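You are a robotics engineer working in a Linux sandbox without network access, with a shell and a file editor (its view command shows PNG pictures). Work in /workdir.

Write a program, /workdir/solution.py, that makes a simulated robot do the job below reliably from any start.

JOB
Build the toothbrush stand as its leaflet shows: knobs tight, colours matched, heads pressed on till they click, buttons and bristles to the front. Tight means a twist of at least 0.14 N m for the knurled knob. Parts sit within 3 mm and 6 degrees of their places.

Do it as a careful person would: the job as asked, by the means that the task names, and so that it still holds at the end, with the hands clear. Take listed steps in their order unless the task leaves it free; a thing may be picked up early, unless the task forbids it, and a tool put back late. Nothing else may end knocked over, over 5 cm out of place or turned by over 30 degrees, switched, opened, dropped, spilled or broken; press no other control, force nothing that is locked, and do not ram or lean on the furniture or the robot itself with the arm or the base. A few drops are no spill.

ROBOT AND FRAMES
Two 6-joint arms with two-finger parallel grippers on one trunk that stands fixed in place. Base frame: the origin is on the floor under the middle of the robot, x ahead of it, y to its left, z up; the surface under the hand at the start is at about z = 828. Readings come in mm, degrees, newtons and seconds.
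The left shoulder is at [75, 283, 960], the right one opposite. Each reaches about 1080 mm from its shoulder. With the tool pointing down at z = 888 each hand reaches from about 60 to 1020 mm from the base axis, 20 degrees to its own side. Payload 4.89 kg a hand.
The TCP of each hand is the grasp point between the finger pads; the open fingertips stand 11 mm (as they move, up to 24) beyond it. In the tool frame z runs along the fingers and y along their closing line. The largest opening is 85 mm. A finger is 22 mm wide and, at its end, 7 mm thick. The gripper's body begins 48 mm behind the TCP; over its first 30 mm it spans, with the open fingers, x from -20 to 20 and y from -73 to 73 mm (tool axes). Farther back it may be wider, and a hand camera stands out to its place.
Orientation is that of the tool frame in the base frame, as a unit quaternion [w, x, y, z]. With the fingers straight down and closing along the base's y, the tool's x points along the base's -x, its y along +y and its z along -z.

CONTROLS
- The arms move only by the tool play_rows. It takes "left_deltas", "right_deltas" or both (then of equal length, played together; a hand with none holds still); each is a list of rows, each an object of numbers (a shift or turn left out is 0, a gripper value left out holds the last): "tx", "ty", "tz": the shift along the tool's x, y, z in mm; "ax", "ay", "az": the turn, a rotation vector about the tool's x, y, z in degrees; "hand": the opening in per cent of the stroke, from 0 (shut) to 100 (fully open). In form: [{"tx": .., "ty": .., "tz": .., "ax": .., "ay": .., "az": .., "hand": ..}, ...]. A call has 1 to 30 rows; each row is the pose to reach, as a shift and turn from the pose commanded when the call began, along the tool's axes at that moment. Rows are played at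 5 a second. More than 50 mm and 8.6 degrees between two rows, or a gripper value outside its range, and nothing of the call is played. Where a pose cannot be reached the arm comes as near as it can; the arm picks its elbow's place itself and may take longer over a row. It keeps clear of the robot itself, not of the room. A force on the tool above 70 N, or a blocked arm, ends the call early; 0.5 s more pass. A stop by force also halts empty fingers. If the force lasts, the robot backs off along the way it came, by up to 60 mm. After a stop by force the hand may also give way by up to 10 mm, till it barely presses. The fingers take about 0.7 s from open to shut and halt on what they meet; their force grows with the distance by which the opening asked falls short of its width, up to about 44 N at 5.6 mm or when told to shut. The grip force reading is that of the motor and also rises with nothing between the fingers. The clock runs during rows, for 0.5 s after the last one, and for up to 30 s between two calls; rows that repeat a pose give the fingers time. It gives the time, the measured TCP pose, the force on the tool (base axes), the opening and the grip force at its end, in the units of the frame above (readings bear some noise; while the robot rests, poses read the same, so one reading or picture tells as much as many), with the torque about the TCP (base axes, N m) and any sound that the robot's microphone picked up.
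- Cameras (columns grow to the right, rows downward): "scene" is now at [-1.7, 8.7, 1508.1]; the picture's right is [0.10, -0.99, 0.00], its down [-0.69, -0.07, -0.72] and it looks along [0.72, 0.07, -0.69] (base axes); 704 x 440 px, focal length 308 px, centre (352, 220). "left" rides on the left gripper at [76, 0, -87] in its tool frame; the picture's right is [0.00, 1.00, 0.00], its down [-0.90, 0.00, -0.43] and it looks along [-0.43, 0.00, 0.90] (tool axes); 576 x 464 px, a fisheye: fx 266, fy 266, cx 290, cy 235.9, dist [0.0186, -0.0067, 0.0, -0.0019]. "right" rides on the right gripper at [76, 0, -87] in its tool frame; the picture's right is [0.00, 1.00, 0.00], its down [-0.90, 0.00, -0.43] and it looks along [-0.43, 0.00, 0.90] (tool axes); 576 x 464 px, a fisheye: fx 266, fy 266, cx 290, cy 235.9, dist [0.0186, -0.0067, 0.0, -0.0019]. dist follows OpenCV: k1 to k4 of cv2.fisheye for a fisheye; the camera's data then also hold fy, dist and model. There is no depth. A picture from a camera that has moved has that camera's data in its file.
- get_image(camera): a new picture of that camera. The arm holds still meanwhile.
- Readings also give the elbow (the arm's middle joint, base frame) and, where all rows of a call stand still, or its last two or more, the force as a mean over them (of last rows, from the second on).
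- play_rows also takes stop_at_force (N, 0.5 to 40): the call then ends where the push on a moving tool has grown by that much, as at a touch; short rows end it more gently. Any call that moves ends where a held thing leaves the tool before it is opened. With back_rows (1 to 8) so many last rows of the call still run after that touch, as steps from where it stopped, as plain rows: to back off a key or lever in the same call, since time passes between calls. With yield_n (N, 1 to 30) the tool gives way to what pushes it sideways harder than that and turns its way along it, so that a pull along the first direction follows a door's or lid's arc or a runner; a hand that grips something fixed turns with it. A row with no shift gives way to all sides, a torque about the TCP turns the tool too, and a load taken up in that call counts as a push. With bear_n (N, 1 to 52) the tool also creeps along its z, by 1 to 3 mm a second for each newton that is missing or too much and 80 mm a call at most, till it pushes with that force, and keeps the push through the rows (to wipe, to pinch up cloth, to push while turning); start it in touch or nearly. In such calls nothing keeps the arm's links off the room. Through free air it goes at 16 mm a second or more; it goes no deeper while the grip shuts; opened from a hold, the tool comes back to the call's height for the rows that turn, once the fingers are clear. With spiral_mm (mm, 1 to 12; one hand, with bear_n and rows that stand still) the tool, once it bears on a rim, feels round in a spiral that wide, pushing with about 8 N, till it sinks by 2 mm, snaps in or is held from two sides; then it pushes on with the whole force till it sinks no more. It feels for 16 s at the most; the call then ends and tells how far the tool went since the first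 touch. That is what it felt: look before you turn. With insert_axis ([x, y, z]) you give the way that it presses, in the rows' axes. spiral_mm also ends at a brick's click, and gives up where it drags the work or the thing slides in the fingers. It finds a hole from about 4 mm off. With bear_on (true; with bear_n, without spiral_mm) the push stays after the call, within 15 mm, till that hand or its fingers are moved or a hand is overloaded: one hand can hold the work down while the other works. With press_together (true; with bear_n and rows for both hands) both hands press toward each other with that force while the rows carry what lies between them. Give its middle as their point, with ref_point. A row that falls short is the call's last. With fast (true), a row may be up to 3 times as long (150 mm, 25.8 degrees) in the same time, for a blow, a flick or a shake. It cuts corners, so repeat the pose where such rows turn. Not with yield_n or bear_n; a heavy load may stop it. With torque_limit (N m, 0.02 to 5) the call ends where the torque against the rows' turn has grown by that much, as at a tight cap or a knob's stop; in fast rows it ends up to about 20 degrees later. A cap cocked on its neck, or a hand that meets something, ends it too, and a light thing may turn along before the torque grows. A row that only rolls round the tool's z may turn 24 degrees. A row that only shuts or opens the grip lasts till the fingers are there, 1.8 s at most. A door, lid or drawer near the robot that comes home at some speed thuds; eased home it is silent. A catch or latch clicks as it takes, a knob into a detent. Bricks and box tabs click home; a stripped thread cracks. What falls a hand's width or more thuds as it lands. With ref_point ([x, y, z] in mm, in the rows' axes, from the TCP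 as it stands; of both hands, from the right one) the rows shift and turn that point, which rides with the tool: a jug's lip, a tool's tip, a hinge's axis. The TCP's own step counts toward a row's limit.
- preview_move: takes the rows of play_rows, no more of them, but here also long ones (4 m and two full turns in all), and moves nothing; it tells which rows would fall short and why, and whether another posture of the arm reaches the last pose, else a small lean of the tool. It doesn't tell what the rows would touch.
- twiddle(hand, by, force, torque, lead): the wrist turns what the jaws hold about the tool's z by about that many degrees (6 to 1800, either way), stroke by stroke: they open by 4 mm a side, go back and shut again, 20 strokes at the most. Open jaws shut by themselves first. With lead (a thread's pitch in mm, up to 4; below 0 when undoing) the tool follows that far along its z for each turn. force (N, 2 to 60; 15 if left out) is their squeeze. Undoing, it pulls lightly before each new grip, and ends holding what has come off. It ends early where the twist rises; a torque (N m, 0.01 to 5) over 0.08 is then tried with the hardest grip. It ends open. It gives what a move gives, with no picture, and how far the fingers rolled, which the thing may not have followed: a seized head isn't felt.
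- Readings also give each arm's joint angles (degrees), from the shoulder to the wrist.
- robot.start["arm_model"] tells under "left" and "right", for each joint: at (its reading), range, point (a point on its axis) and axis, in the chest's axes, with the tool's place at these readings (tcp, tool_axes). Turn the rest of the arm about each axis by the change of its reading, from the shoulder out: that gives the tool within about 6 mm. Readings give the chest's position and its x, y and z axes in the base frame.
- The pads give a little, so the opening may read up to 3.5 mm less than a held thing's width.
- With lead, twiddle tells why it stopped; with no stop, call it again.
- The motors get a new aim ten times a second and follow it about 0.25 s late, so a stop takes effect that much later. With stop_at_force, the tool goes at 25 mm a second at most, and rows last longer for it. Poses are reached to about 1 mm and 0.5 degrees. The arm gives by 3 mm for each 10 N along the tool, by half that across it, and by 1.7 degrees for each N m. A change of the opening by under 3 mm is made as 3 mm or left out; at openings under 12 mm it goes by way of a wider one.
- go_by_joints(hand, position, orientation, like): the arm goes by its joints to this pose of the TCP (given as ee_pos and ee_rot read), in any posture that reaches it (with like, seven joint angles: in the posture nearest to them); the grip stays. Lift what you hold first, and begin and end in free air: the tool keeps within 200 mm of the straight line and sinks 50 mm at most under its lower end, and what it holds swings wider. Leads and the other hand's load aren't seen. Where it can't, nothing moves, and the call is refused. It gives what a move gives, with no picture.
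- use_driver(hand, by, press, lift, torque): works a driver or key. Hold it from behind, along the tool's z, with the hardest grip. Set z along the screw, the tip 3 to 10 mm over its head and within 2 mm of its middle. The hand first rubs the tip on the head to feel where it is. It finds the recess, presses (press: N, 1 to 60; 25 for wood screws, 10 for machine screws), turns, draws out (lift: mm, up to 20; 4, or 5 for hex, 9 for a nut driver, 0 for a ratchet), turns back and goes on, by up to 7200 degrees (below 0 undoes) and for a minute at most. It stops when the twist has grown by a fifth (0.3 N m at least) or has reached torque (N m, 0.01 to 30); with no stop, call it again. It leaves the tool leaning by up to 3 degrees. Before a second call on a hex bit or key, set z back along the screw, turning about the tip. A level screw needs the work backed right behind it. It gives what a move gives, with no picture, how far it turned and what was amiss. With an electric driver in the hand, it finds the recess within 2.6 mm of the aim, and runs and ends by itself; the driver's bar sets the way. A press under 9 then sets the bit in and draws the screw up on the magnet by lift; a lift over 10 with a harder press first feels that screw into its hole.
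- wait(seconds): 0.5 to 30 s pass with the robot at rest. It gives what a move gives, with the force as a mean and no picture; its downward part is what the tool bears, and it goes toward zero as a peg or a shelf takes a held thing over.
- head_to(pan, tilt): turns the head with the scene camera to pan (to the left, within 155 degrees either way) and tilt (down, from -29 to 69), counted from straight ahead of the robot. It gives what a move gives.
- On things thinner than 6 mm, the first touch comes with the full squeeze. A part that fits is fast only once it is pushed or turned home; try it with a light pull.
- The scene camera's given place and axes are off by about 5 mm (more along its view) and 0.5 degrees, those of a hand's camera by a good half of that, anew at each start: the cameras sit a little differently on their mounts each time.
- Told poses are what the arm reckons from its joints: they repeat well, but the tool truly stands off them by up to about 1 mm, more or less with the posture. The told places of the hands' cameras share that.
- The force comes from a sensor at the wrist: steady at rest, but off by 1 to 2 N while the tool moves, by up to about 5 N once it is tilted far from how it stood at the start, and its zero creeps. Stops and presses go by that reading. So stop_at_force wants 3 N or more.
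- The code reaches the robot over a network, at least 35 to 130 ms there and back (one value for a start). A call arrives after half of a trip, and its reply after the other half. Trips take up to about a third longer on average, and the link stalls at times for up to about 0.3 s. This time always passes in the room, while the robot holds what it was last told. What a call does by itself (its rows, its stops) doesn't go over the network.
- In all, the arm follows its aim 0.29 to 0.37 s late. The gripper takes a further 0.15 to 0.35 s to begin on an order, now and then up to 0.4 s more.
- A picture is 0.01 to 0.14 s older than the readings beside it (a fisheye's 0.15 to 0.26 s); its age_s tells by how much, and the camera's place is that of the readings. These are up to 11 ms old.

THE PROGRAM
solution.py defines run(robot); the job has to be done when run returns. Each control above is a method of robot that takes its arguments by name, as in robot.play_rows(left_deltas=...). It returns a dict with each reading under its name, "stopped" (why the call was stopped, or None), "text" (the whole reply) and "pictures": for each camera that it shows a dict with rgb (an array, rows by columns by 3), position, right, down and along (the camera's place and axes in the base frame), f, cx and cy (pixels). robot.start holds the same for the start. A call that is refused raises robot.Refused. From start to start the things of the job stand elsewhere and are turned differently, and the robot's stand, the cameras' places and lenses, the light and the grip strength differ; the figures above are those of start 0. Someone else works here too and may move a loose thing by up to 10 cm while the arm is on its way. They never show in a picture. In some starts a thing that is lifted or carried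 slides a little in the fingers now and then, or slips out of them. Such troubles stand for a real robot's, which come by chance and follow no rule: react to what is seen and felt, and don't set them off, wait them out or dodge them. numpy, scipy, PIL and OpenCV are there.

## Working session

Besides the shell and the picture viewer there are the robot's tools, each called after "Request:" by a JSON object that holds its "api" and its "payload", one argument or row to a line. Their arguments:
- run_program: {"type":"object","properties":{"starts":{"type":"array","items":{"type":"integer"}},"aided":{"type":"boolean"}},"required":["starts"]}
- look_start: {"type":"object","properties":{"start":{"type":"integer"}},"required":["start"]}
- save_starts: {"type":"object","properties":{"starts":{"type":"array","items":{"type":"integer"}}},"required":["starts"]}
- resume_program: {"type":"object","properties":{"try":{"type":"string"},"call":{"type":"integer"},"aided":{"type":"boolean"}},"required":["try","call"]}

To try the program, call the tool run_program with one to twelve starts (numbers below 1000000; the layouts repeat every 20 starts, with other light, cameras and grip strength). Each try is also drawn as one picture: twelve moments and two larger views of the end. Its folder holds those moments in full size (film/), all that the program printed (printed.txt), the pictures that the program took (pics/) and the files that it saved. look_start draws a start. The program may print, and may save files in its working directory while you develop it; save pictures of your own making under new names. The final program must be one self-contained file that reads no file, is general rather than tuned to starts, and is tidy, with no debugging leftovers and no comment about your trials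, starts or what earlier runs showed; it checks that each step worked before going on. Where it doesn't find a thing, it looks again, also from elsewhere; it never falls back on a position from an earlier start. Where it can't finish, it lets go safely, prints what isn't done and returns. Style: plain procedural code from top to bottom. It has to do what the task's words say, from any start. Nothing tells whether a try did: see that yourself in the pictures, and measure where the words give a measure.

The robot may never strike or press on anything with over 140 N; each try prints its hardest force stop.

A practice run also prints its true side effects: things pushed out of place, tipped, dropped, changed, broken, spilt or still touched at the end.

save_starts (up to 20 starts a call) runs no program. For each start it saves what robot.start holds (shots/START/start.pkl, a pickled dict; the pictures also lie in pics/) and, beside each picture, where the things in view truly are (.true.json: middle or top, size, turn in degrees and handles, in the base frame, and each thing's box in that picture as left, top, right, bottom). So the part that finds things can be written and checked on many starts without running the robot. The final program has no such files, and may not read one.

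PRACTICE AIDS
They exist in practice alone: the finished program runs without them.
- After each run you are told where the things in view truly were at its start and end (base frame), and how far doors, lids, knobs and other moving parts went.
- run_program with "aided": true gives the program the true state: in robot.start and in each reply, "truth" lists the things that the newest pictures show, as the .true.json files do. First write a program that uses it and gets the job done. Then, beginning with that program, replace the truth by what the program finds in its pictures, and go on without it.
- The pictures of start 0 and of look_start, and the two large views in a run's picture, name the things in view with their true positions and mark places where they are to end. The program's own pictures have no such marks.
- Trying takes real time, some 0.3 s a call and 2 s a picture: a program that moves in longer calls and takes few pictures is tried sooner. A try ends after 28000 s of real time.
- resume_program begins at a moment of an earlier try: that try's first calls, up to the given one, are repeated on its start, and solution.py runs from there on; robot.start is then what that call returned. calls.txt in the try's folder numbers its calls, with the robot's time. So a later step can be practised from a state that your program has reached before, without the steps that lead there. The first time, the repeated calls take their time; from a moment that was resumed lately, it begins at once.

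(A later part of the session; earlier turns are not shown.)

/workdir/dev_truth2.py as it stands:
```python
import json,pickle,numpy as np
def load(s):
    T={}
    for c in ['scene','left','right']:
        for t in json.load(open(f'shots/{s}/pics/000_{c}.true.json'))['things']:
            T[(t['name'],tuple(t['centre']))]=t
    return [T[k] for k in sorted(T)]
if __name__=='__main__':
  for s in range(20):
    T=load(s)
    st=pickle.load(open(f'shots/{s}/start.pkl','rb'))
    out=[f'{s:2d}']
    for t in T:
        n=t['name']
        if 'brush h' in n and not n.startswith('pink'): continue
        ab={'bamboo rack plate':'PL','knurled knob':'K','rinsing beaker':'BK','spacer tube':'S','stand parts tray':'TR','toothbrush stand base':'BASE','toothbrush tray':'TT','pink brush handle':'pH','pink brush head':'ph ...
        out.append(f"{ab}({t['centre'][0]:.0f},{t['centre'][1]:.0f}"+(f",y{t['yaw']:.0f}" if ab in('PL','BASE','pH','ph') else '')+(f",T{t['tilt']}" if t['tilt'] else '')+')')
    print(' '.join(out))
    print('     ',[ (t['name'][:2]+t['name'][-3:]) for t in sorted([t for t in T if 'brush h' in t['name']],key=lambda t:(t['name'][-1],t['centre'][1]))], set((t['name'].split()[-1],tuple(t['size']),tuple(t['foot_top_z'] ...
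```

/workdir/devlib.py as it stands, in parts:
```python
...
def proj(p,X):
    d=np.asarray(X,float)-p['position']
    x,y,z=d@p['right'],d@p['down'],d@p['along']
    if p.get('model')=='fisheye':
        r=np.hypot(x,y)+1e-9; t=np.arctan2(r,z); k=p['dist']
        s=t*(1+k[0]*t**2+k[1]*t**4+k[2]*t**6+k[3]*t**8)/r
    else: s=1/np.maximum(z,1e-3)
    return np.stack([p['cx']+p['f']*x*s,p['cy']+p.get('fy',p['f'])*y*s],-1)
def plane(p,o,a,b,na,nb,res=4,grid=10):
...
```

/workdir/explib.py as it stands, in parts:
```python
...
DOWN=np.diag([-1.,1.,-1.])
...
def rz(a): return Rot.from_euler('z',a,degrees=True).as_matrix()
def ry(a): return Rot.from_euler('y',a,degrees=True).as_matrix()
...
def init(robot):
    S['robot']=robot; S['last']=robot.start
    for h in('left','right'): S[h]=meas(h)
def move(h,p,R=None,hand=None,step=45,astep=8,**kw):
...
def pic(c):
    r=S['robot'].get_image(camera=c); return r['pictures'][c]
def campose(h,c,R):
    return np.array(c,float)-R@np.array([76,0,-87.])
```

View /workdir/v/a.png

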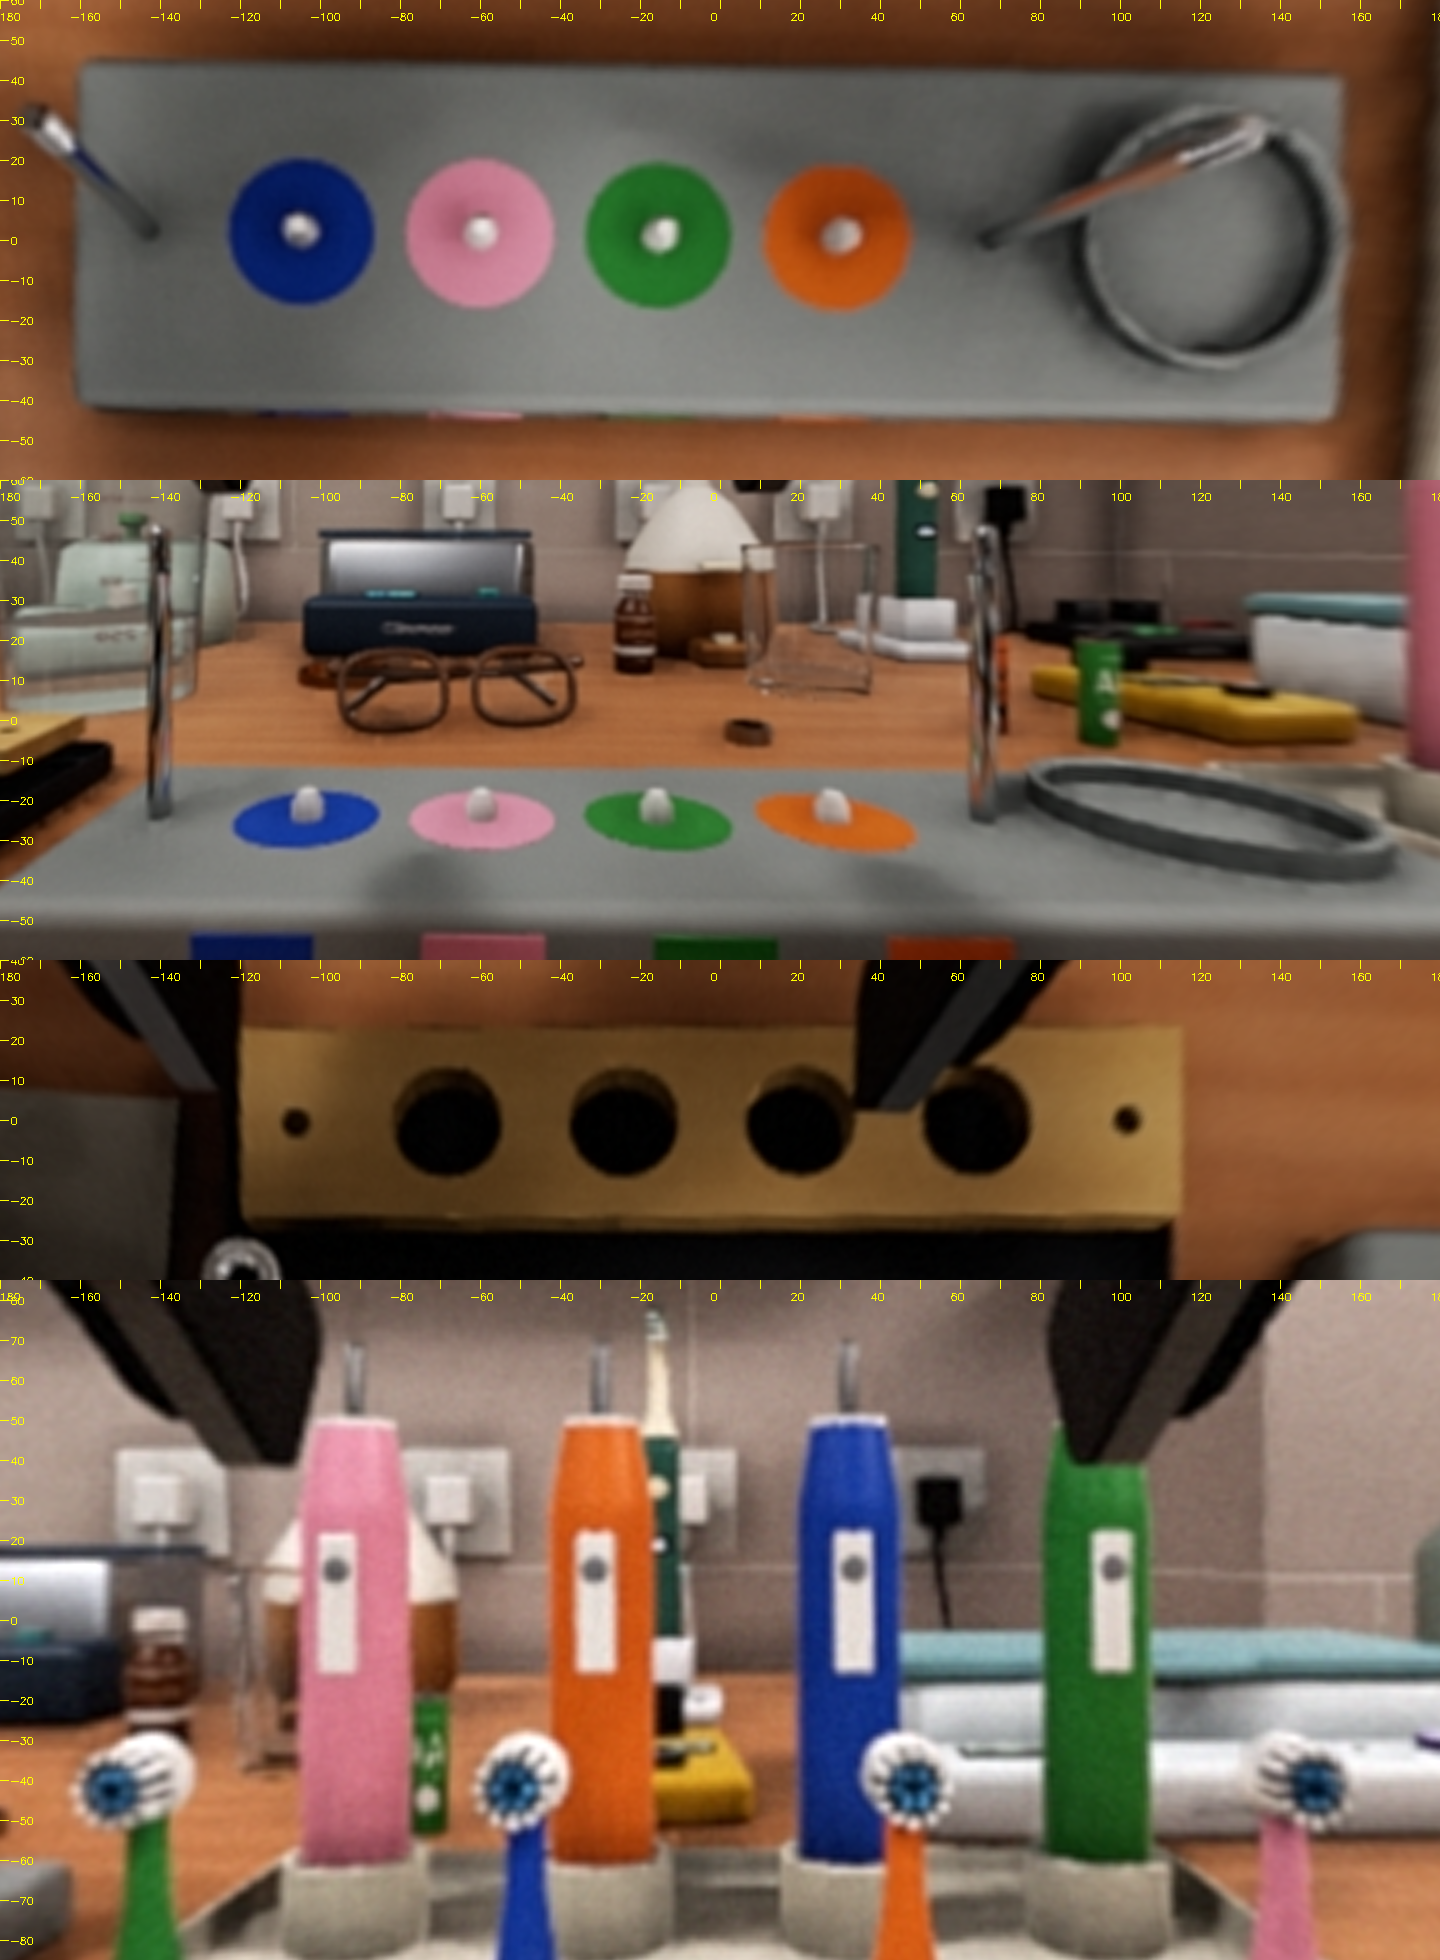

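```bash
cd /workdir; cat > dev_reach.py <<'E'
from dev_truth2 import load
import numpy as np
def reach(z): return np.hypot(np.sqrt(815**2-(z+242-960)**2)+100,134)
print({z:round(reach(z)) for z in (860,900,945,980,1000,1030,1060,1090)})
L=np.array([60,420]);R=np.array([60,-420])
for s in range(20):
    T=load(s); b=[t for t in T if 'base' in t['name']][0]
    c=np.array(b['centre'][:2]); a=np.array([np.cos(np.radians(b['yaw'])),np.sin(np.radians(b['yaw']))])
    pts={'r1':-145,'bl':-107,'mid':-38,'or':31,'r2':69,'ring':122}
    H=[np.linalg.norm(np.array(t['centre'][:2])-R) for t in T if 'handle' in t['name']]
    P=[np.linalg.norm(np.array(t['centre'][:2])-L) for t in T if 'plate' in t['name']]
    print(s,b['yaw'],' '.join(f"{k}:{np.linalg.norm(c+a*v-L):.0f}/{np.linalg.norm(c+a*v-R):.0f}" for k,v in pts.items()),'H',round(max(H)),'P',round(P[0]))
E
python3 dev_reach.py; python3 -c "
import cv2,numpy as np
ims=[cv2.resize(cv2.imread(f'shots/{s}/pics/000_scene.png')[60:330,60:640],None,fx=1.4,fy=1.4,interpolation=cv2.INTER_CUBIC) for s in (5,6,17,18,16,8,12,14)]
cv2.imwrite(f'v/a.png',np.vstack([np.hstack(ims[i:i+2]) for i in (0,2,4,6)]))
"
```

```text
{860: 912, 900: 904, 945: 893, 980: 882, 1000: 875, 1030: 863, 1060: 850, 1090: 836}
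0 -86.0 r1:621/872 bl:637/846 mid:669/802 or:707/761 r2:730/741 ring:764/715 H 682 P 684
1 -98.0 r1:705/882 bl:714/854 mid:736/804 or:764/757 r2:781/732 ring:808/700 H 724 P 732
2 -88.0 r1:756/925 bl:771/902 mid:801/864 or:836/829 r2:857/812 ring:889/791 H 781 P 777
3 -100.0 r1:657/902 bl:663/870 mid:679/815 or:701/762 r2:716/734 ring:739/697 H 673 P 622
4 -97.0 r1:868/941 bl:879/917 mid:903/877 or:932/841 r2:950/823 ring:976/800 H 816 P 830
5 80.0 r1:831/768 bl:816/792 mid:792/839 or:773/888 r2:765/916 ring:757/956 H 802 P 753
6 61.0 r1:776/674 bl:769/707 mid:761/768 or:760/829 r2:761/864 ring:767/913 H 746 P 722
7 -95.0 r1:655/848 bl:667/819 mid:694/770 or:727/724 r2:747/700 ring:777/669 H 699 P 672
8 -87.0 r1:657/809 bl:676/785 mid:714/744 or:758/708 r2:783/691 ring:820/669 H 675 P 677
9 -91.0 r1:666/861 bl:681/835 mid:711/789 or:746/747 r2:768/726 ring:800/699 H 713 P 722
10 -90.0 r1:664/912 bl:676/885 mid:702/839 or:733/796 r2:753/774 ring:782/745 H 757 P 715
11 -92.0 r1:782/896 bl:797/873 mid:827/834 or:861/799 r2:882/781 ring:913/759 H 766 P 777
12 -84.0 r1:619/821 bl:639/797 mid:678/756 or:722/720 r2:748/702 ring:786/680 H 648 P 630
13 -86.0 r1:685/957 bl:698/932 mid:724/890 or:756/850 r2:776/830 ring:805/804 H 759 P 736
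14 -101.0 r1:681/869 bl:689/838 mid:708/785 or:733/734 r2:749/707 ring:774/671 H 691 P 686
15 -87.0 r1:659/852 bl:676/827 mid:711/785 or:751/748 r2:775/729 ring:809/705 H 691 P 661
16 -87.0 r1:719/893 bl:735/870 mid:769/832 or:806/797 r2:829/780 ring:862/758 H 691 P 687
17 128.0 r1:859/757 bl:822/750 mid:756/741 or:690/739 r2:654/740 ring:605/745 H 682 P 675
18 100.0 r1:908/739 bl:879/747 mid:829/765 or:781/789 r2:757/805 ring:724/829 H 678 P 681
19 -89.0 r1:719/951 bl:730/926 mid:756/883 or:786/843 r2:805/823 ring:834/797 H 756 P 724
```

View /workdir/v/a.png

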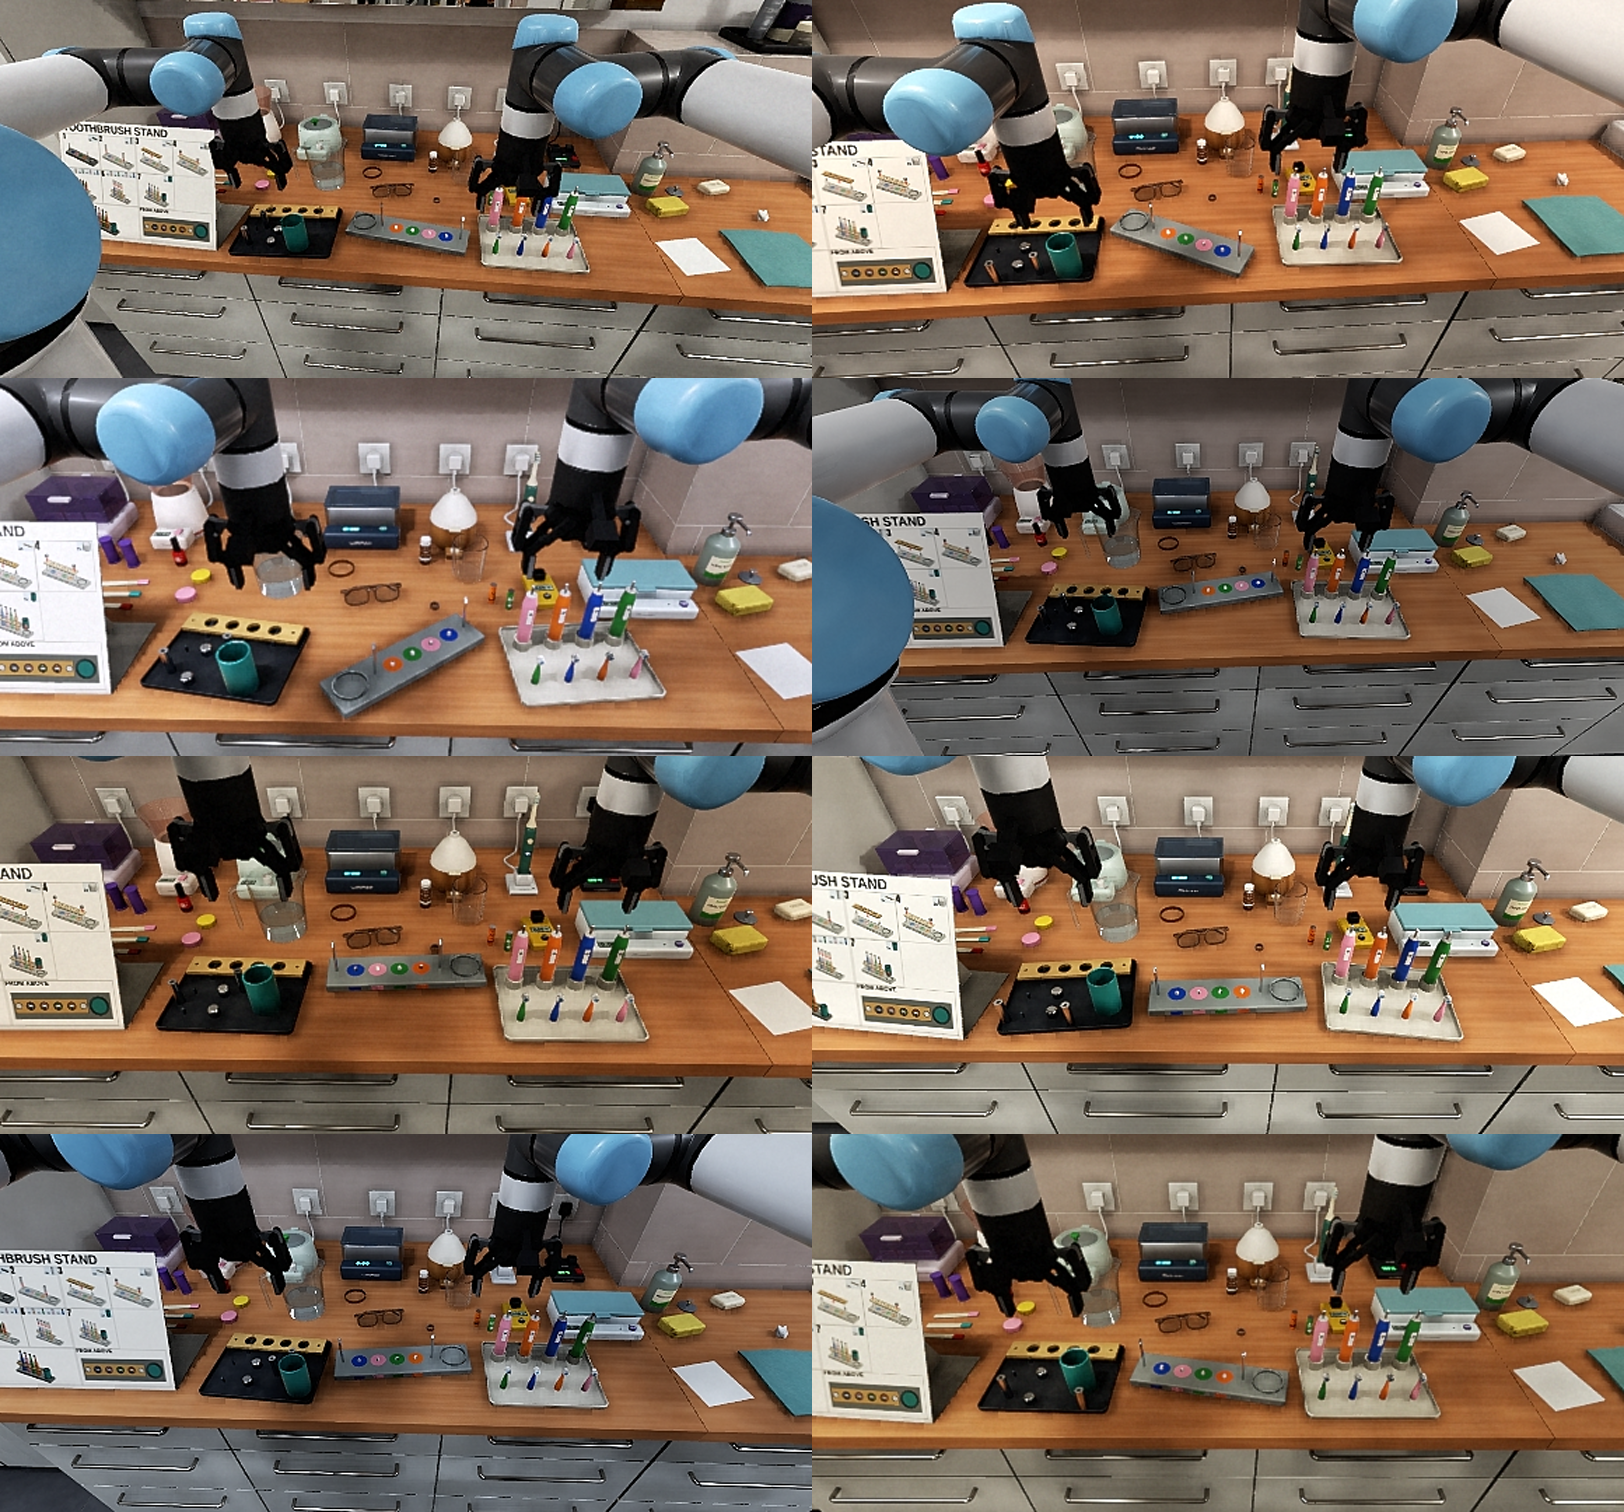

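```bash
cd /workdir; cat explib.py > solution.py; cat >> solution.py <<'E'
def lean(yaw,tilt):
    return rz(yaw)@ry(tilt)@DOWN
def run(robot):
    init(robot)
    c=np.array([656,116,850.])
    move('right',[450,-350,1150])
    for h,c in (('left',np.array([656,116,850.])),('right',np.array([656,90,850.]))):
        for yaw,tilt,dist in ((0,0,110),(0,0,180),(45,0,110),(90,0,110),(90,25,110),(135,0,110),(0,-25,130),(-45,0,110),(-90,0,110),(-90,25,110),(-135,0,110),(0,20,110),(0,-45,140)):
            R=lean(yaw,tilt)
            move(h,c-R[:,2]*dist+np.array([0,0,20]),R); robot.wait(seconds=0.5); pic(h)
        move(h,[450,350 if h=='left' else -350,1150],DOWN)
    # gripper silhouettes
    R=rz(90)@ry(-64.5)@DOWN
    move('right',campose('right',[450,-100,1130],R),R)
    move('left',[450,130,1080],rz(90)@DOWN)
    for o in (100,50,30,15,0):
        move('left',[450,130,1080],hand=o); r=robot.wait(seconds=1); print(o,r['left_opening']); pic('right'); pic('left')
    move('left',[450,130,1080],DOWN,hand=30); robot.wait(seconds=1); pic('right')
    move('left',[450,130,1080],rz(-90)@DOWN,hand=30); robot.wait(seconds=1); pic('right')
E
```

```text
(no output)
```

Request:
{"api": "run_program", "payload": {
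  "starts": [0]
}}

```text
start 0: the program ran to its end; ended at 131 s after 109 calls; force stops 0; side effects: none; picture: runs/004_start0/film.png
truly, at the start (base frame, mm): toothbrush stand base middle [659.0, 78.0, 876.0], turned -86.0 degrees; spacer tube middle [650.0, 508.0, 859.0], turned -160.0 degrees; spacer tube middle [627.0, 396.0, 859.0], turned 177.0 degrees; bamboo rack plate middle [743.0, 390.0, 850.0], turned -94.0 degrees; rinsing beaker middle [632.0, 307.0, 874.0], turned 148.0 degrees; blue brush handle middle [699.0, -291.0, 907.0], turned -88.0 degrees; pink brush handle middle [694.0, -168.0, 907.0], turned -88.0 degrees; green brush handle middle [702.0, -353.0, 907.0], turned -88.0 degrees; orange brush handle middle [696.0, -229.0, 907.0], turned -88.0 degrees; knurled knob middle [625.0, 428.0, 841.0], turned -94.0 degrees; knurled knob middle [680.0, 424.0, 841.0], turned -94.0 degrees; blue brush head middle [599.0, -234.0, 866.0], turned -88.0 degrees; pink brush head middle [605.0, -357.0, 866.0], turned -88.0 degrees; green brush head middle [597.0, -172.0, 866.0], turned -88.0 degrees; orange brush head middle [602.0, -296.0, 866.0], turned -88.0 degrees; stand parts tray middle [678.0, 394.0, 837.0], turned -94.0 degrees
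truly, at the end (base frame, mm): toothbrush stand base middle [659.0, 78.0, 876.0], turned -86.0 degrees; spacer tube middle [650.0, 508.0, 859.0], turned -160.0 degrees; spacer tube middle [627.0, 396.0, 859.0], turned 177.0 degrees; bamboo rack plate middle [743.0, 390.0, 850.0], turned -94.0 degrees; rinsing beaker middle [632.0, 307.0, 874.0], turned 148.0 degrees; blue brush handle middle [699.0, -291.0, 907.0], turned -88.0 degrees; pink brush handle middle [694.0, -168.0, 907.0], turned -88.0 degrees; green brush handle middle [702.0, -353.0, 907.0], turned -88.0 degrees; orange brush handle middle [696.0, -229.0, 907.0], turned -88.0 degrees; knurled knob middle [625.0, 428.0, 841.0], turned -94.0 degrees; knurled knob middle [680.0, 424.0, 841.0], turned -94.0 degrees; blue brush head middle [599.0, -234.0, 866.0], turned -88.0 degrees; pink brush head middle [605.0, -357.0, 866.0], turned -88.0 degrees; green brush head middle [597.0, -172.0, 866.0], turned -88.0 degrees; orange brush head middle [602.0, -296.0, 866.0], turned -88.0 degrees; stand parts tray middle [678.0, 394.0, 837.0], turned -94.0 degrees
short right [656.         136.48800879 969.69385657] [-0.5        -2.78800879  0.10614343] 
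short right [656.  90. 980.] [-0.5 -3.2 -0.5] 
short right [601.05962597  90.         987.82001231] [-0.55962597 -3.         -1.02001231] 
short right [656.  90. 980.] [ 0.  -3.1 -0.4] 
short right [656.  90. 980.] [-0.3 -3.  -0.5] 
short right [656.          43.51199121 969.69385657] [-0.6        -3.31199121 -2.09385657] 
short right [656.  90. 980.] [-0.8 -3.5 -0.4] 
short right [693.62221577  90.         973.36618829] [-0.22221577 -2.8        -0.46618829] 
short right [557.00505063  90.         968.99494937] [-0.00505063 -3.1        -0.89494937] 
short right [ 450. -350. 1150.] [ -0.7  -7.2 -11.2] 
short right [ 450.           11.2437631  1161.14201619] [-0.8        -7.4437631  -3.04201619] 
100 85.2
50 42.5
30 25.2
15 12.5
0 0.0
```

```bash
cd /workdir; python3 -c "
import cv2,glob,numpy as np
fs=sorted(glob.glob('runs/004_start0/pics/*.png'))[3:]
print([f[-13:-4] for f in fs])
ims=[cv2.resize(cv2.imread(f),None,fx=.5,fy=.5,interpolation=cv2.INTER_AREA) for f in fs]
while len(ims)%7: ims.append(ims[0]*0)
cv2.imwrite('v/a.png',np.vstack([np.hstack(ims[i:i+7]) for i in range(0,len(ims),7)]))
"
```

```text
['/005_left', '/008_left', '/012_left', '/015_left', '/019_left', '/022_left', '/026_left', '/029_left', '/033_left', '/036_left', '/040_left', '/044_left', '/047_left', '053_right', '056_right', '060_right', '063_right', '067_right', '070_right', '074_right', '077_right', '081_right', '084_right', '088_right', '092_right', '095_right', '103_right', '/104_left', '108_right', '/109_left', '112_right', '/113_left', '117_right', '/118_left', '121_right', '/122_left', '126_right', '129_right']
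```

View /workdir/v/a.png

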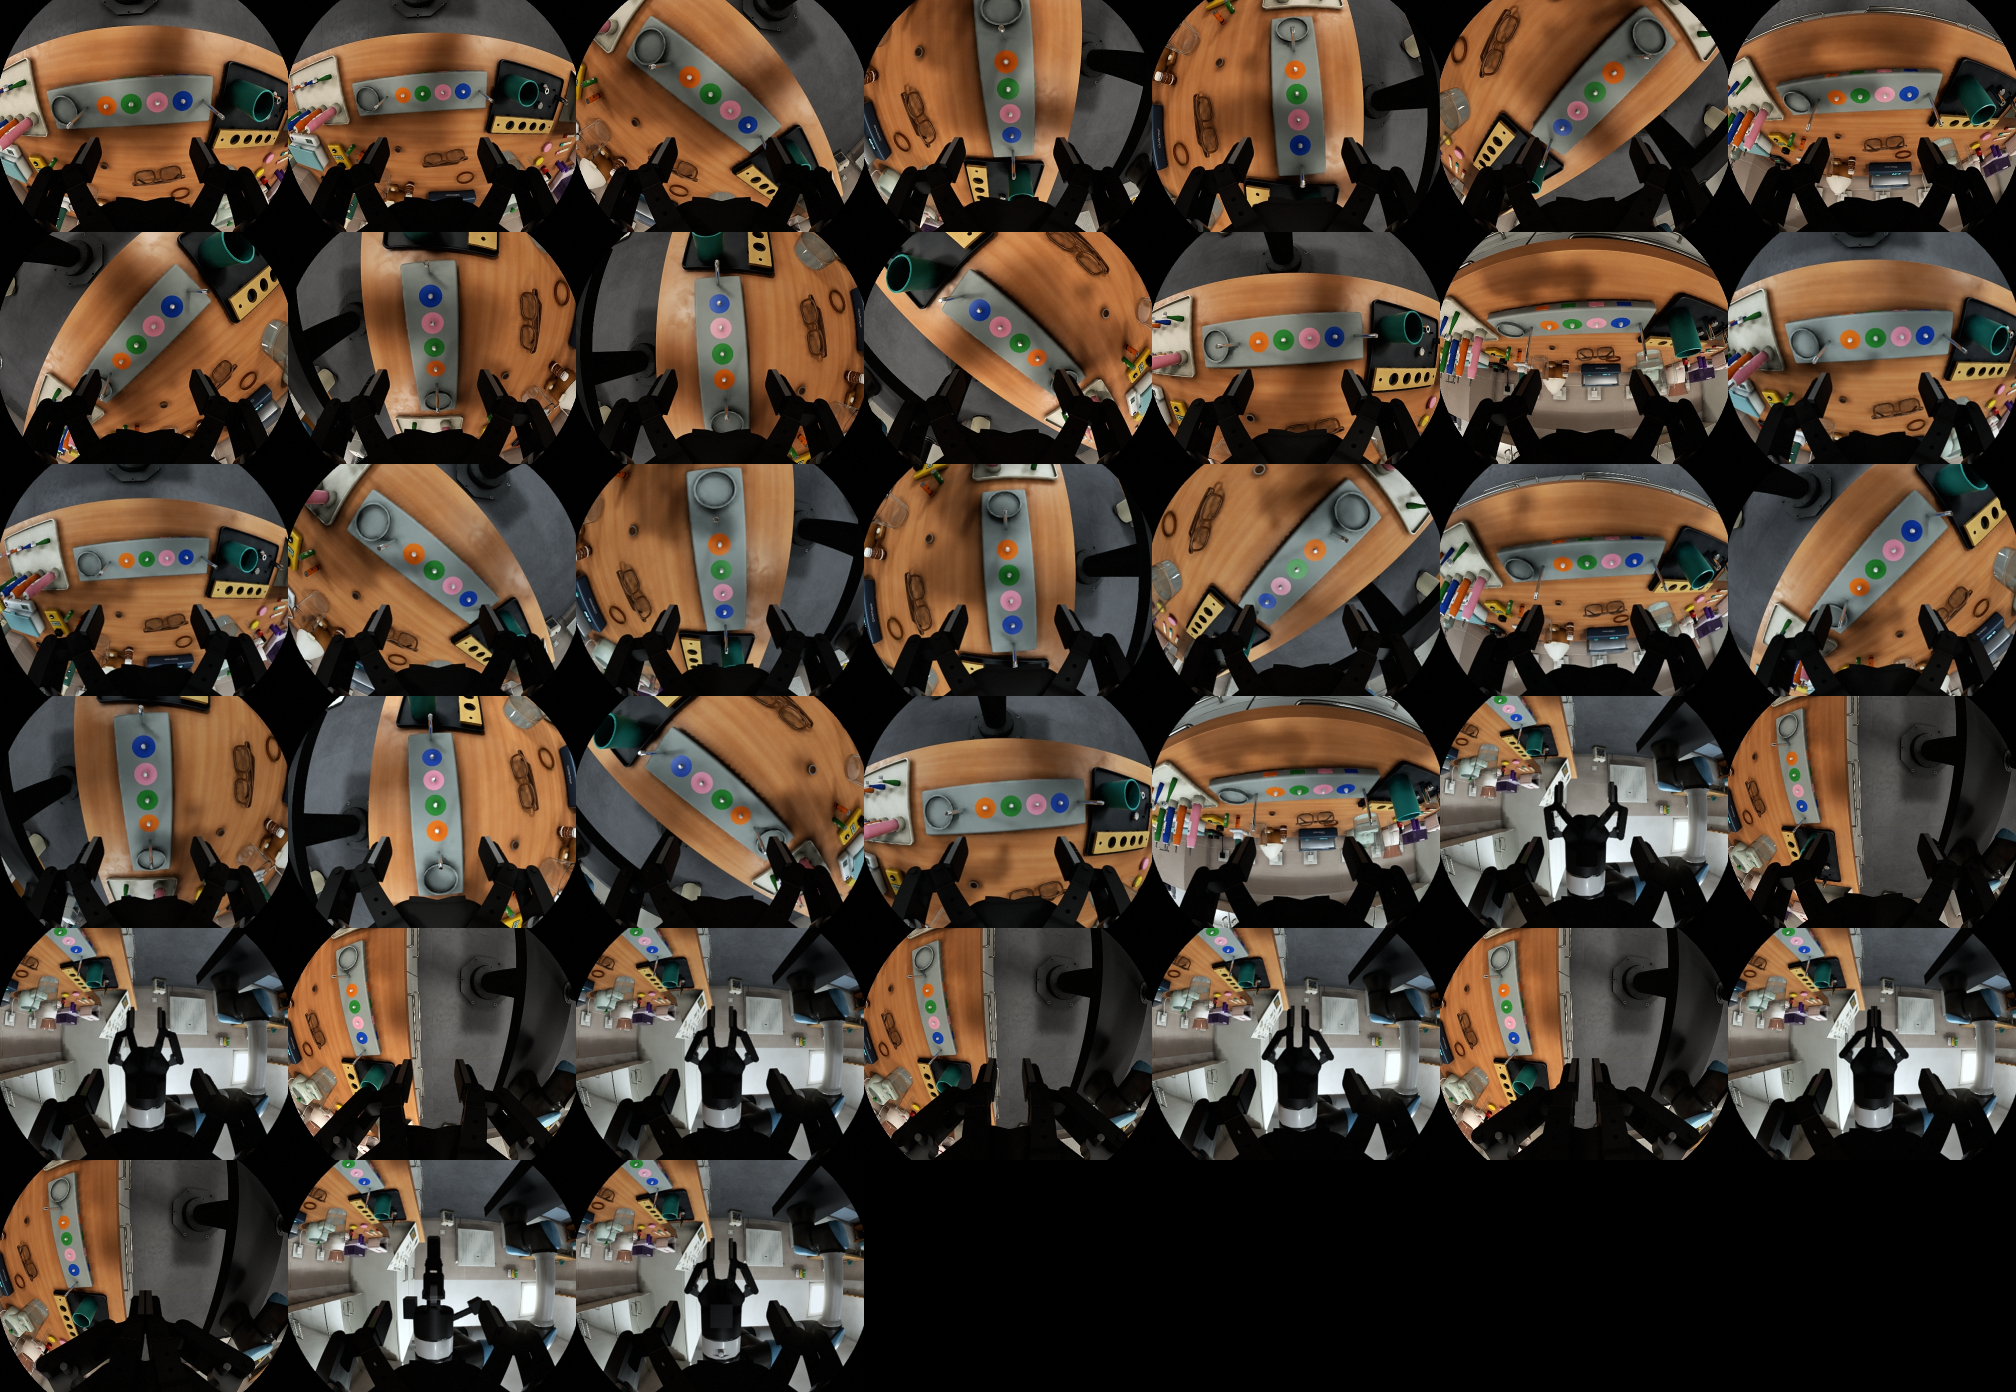

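```bash
cd /workdir; python3 -c "
from devlib import *
d='runs/004_start0/pics/'
r=[plane(load(d+n+'_right'),[450,130,1080+70],[1,0,0],[0,0,-1],110,110,res=2.5) for n in '103 108 112 117 121 126'.split()]
r=[(255*(x/255.)**0.5).astype('uint8') for x in r]
cv2.imwrite('v/a.png',np.vstack([np.hstack(r[:3]),np.hstack(r[3:])]))
"
```

```text
(no output)
```

View /workdir/v/a.png

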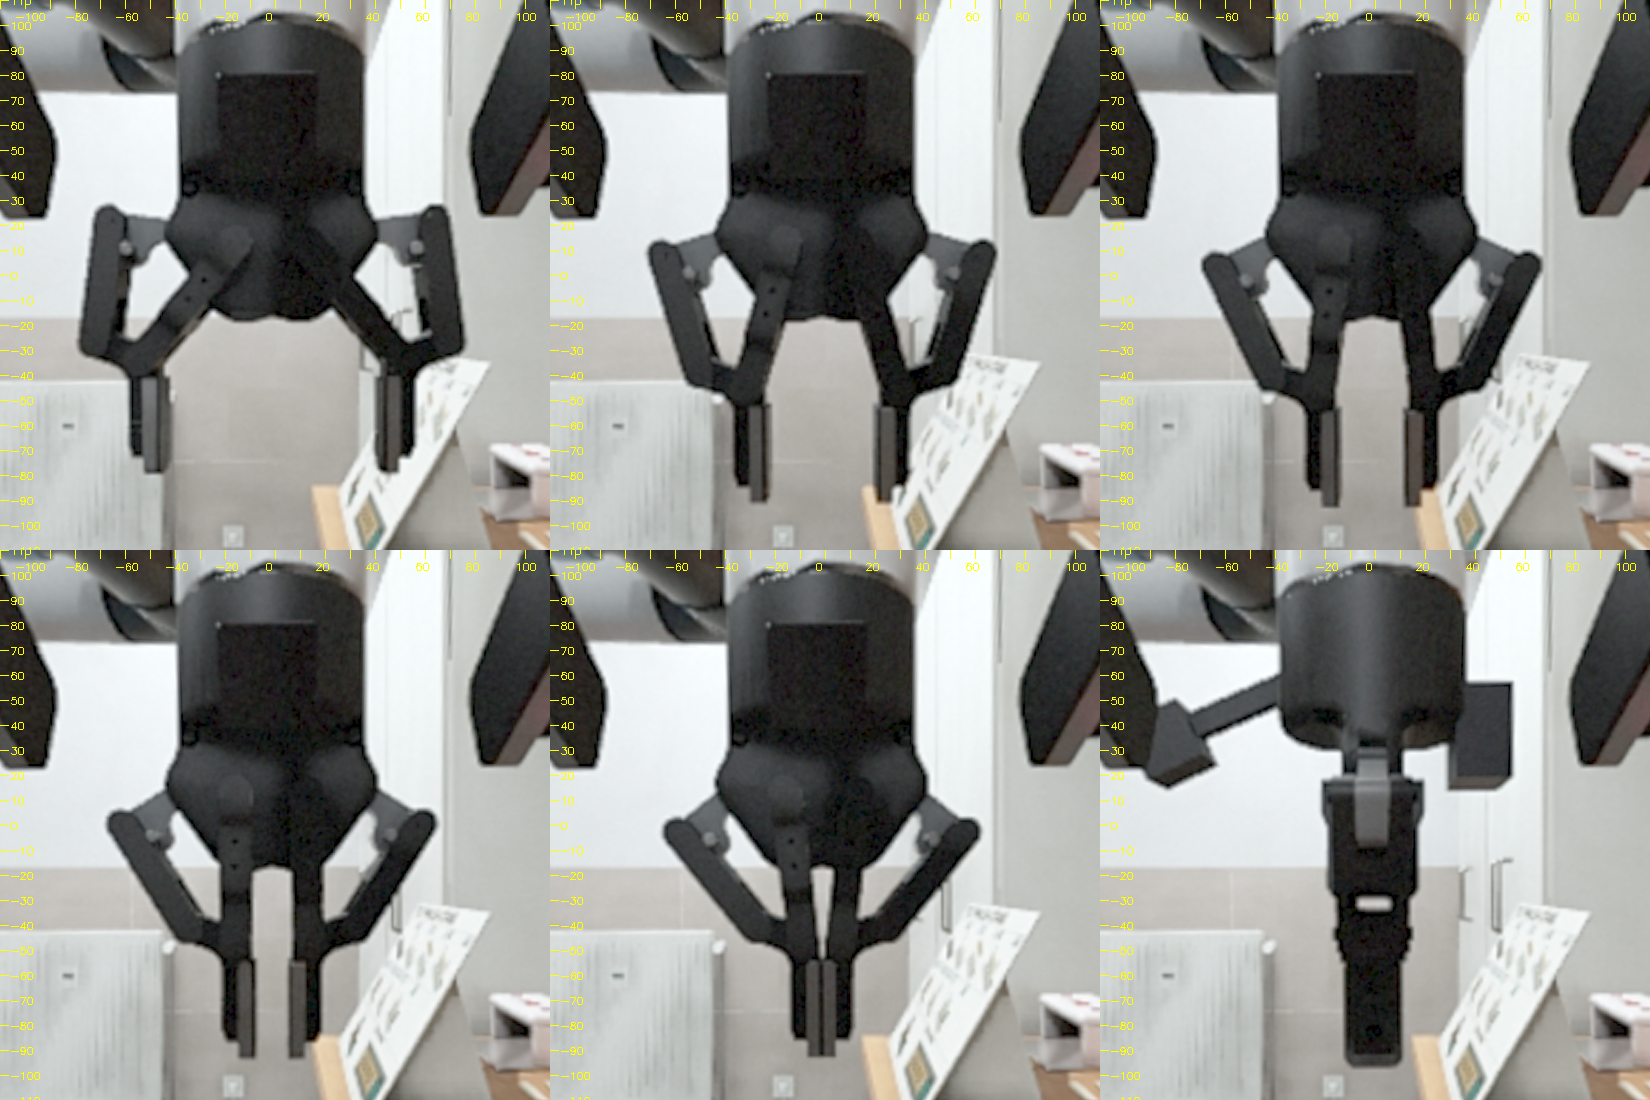

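```bash
cd /workdir; cat > dev_cal.py <<'E'
from devlib import *
import glob
from scipy.optimize import least_squares
from scipy.spatial.transform import Rotation as Rot
def sample(p,X):
    uv=proj(p,X).astype(np.float32)
    return cv2.remap(p['rgb'].astype(np.float32),uv[...,0],uv[...,1],cv2.INTER_CUBIC)
def circle(p,c,r,w=5,n=48):
    c=np.array(c,float)
    for it in range(3):
        a=np.arange(n)*2*np.pi/n; e=np.stack([np.cos(a),np.sin(a),0*a],1)
        s=np.arange(-w,w+.01,.1)
        I=sample(p,c+e[:,None]*(r+s)[None,:,None])
        i0=I[:,:10].mean(1); i1=I[:,-10:].mean(1); dv=i1-i0
        t=((I-i0[:,None])*dv[:,None]).sum(2)/(dv**2).sum(1)[:,None]
        pos=w-np.clip(t,0,1).sum(1)*.1+.05
        P=c+e*(r+pos)[:,None]
        f=least_squares(lambda q:np.hypot(*(P[:,:2]-q[:2]).T)-q[2],[c[0],c[1],r],loss='cauchy',f_scale=.2)
        c[:2]=f.x[:2]; r=f.x[2]; w=3
    return c,r,np.median(abs(f.fun))
def fix(p,d):
    q=dict(p); A=np.stack([p['right'],p['down'],p['along']],1)
    q['position']=p['position']+A@d[:3]; A=A@Rot.from_rotvec(d[3:6],degrees=True).as_matrix()
    q['right'],q['down'],q['along']=A.T
    if len(d)>6: q['f']=p['f']*(1+d[6]/100); q['fy']=p['fy']*(1+d[6]/100)
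    return q
if __name__=='__main__':
  for h in('left','right'):
    ps=[load(f[:-4]) for f in sorted(glob.glob(f'runs/004_start0/pics/*{h}.png'))[1:14]]
    a=np.array([np.cos(np.radians(-86)),np.sin(np.radians(-86)),0]); c0=np.array([659,78,850.])-38*a
    d=np.zeros(7); q=np.r_[c0,-86,46]
    for it in range(3):
        obs=[];R=[]
        for p in ps:
            pp=fix(p,d); a=np.array([np.cos(np.radians(q[3])),np.sin(np.radians(q[3])),0])
            o=[circle(pp,q[:3]+a*q[4]*k,18.5,w=7 if it==0 else 3) for k in(-1.5,-.5,.5,1.5)]
            obs.append([proj(pp,x[0]) for x in o]); R.append([x[1] for x in o])
        def res(x):
            a=np.array([np.cos(np.radians(x[3])),np.sin(np.radians(x[3])),0]); X=x[:3]+a*x[4]*np.array([-1.5,-.5,.5,1.5])[:,None]
            return np.r_[np.concatenate([(proj(fix(p,x[5:]),X)-np.array(o)).ravel() for p,o in zip(ps,obs)]),x[11]*FW]
        for FW in (0,100):
            f=least_squares(res,np.r_[q,d],loss='soft_l1',f_scale=.3)
            if it==2: print(h,f.x.round(2),'rms',np.sqrt((f.fun**2).mean()).round(3))
        q=f.x[:5]; d=f.x[5:]
    print(np.round(f.fun[:-1].reshape(13,8),1)); print(np.round(np.median(R,0),2))
E
python3 dev_cal.py
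```

```text
left [ 6.5684e+02  1.1450e+02  8.5038e+02 -8.6280e+01  4.5440e+01  4.3000e-01
  1.0200e+00  1.0600e+00 -2.1000e-01 -2.2000e-01  5.0000e-02 -7.8000e-01] rms 0.111
left [ 6.5685e+02  1.1451e+02  8.5042e+02 -8.6270e+01  4.5360e+01  4.3000e-01
  1.3600e+00 -4.6000e-01 -1.2000e-01 -2.1000e-01  4.0000e-02 -0.0000e+00] rms 0.114
[[-0.1  0.1 -0.1  0.   0.   0.  -0.1  0.1]
 [-0.   0.1 -0.1 -0.  -0.2 -0.  -0.2 -0. ]
 [ 0.  -0.1  0.1 -0.1  0.1 -0.1  0.1 -0.2]
 [-0.1 -0.1 -0.1 -0.1 -0.1 -0.  -0.1 -0. ]
 [-0.1 -0.1 -0.  -0.1 -0.  -0.  -0.  -0.1]
 [-0.2 -0.  -0.3 -0.  -0.3  0.1 -0.3  0. ]
 [ 0.2  0.   0.2 -0.1  0.2 -0.   0.2  0. ]
 [ 0.  -0.  -0.   0.   0.   0.  -0.   0.1]
 [ 0.   0.1 -0.   0.1  0.1  0.1  0.1  0.1]
 [ 0.1  0.1  0.2  0.1  0.2  0.1  0.1  0.1]
 [-0.1  0.1 -0.1  0.2 -0.2  0.2 -0.1  0.2]
 [ 0.  -0.1  0.1 -0.1  0.1 -0.1  0.1 -0.2]
 [ 0.1 -0.1  0.1 -0.1  0.1  0.  -0.   0.1]]
[18.6  18.68 18.6  18.57]
right [ 6.5711e+02  1.1356e+02  8.5123e+02 -8.6210e+01  4.5040e+01 -2.5600e+00
 -1.2700e+00 -2.1200e+00  1.3000e-01  1.6000e-01  1.0000e-01  5.0000e-01] rms 0.12
right [ 6.5711e+02  1.1358e+02  8.5121e+02 -8.6220e+01  4.5070e+01 -2.4900e+00
 -1.4400e+00 -1.0300e+00  9.0000e-02  1.4000e-01  1.0000e-01  0.0000e+00] rms 0.121
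[[-0.3 -0.1 -0.3 -0.2 -0.2 -0.1 -0.2 -0.1]
 [-0.1  0.  -0.  -0.1  0.  -0.  -0.  -0. ]
 [ 0.1  0.   0.1 -0.   0.2  0.2  0.2  0.1]
 [-0.1 -0.2 -0.2 -0.2 -0.1 -0.1 -0.1 -0.1]
 [-0.1 -0.  -0.2  0.  -0.2  0.1 -0.1  0.1]
 [ 0.1  0.1  0.2  0.   0.2 -0.   0.2 -0. ]
 [-0.   0.1  0.   0.   0.1  0.2  0.1  0.2]
 [ 0.  -0.1 -0.  -0.2 -0.  -0.  -0.1 -0. ]
 [ 0.1  0.   0.   0.1  0.   0.2 -0.   0.1]
 [-0.   0.1 -0.   0.1 -0.   0.1 -0.   0.1]
 [-0.1 -0.1 -0.1 -0.1 -0.  -0.1 -0.  -0. ]
 [ 0.1  0.   0.2  0.   0.3  0.   0.3 -0. ]
 [ 0.  -0.   0.  -0.1  0.1  0.1  0.   0.1]]
[18.41 18.62 18.4  18.41]
```

```bash
cd /workdir; cat > dev_geo.py <<'E'
from dev_cal import *
d=np.array([.43,1.36,-.46,-.12,-.21,.04]); c=np.array([656.85,114.51,850.42]); yaw=-86.27
ps=[fix(load(f[:-4]),d) for f in sorted(glob.glob(f'runs/004_start0/pics/*left.png'))[1:14]]
a=np.array([np.cos(np.radians(yaw)),np.sin(np.radians(yaw)),0]); b=np.array([a[1],-a[0],0])
r=[np.mean([plane(p,c+a*40,a,b,170,50,res=5) for p in ps],0).astype('uint8')]
r+=[np.mean([plane(p,c+a*40+[0,0,6],a,b,170,40,res=5) for p in ps],0).astype('uint8')]
r+=[plane(ps[k],c+a*40+[0,0,40],a,[0,0,-1],170,50,res=5) for k in (12,)]
cv2.imwrite('v/a.png',np.vstack(r))
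E
python3 dev_geo.py
```

```text
(no output)
```

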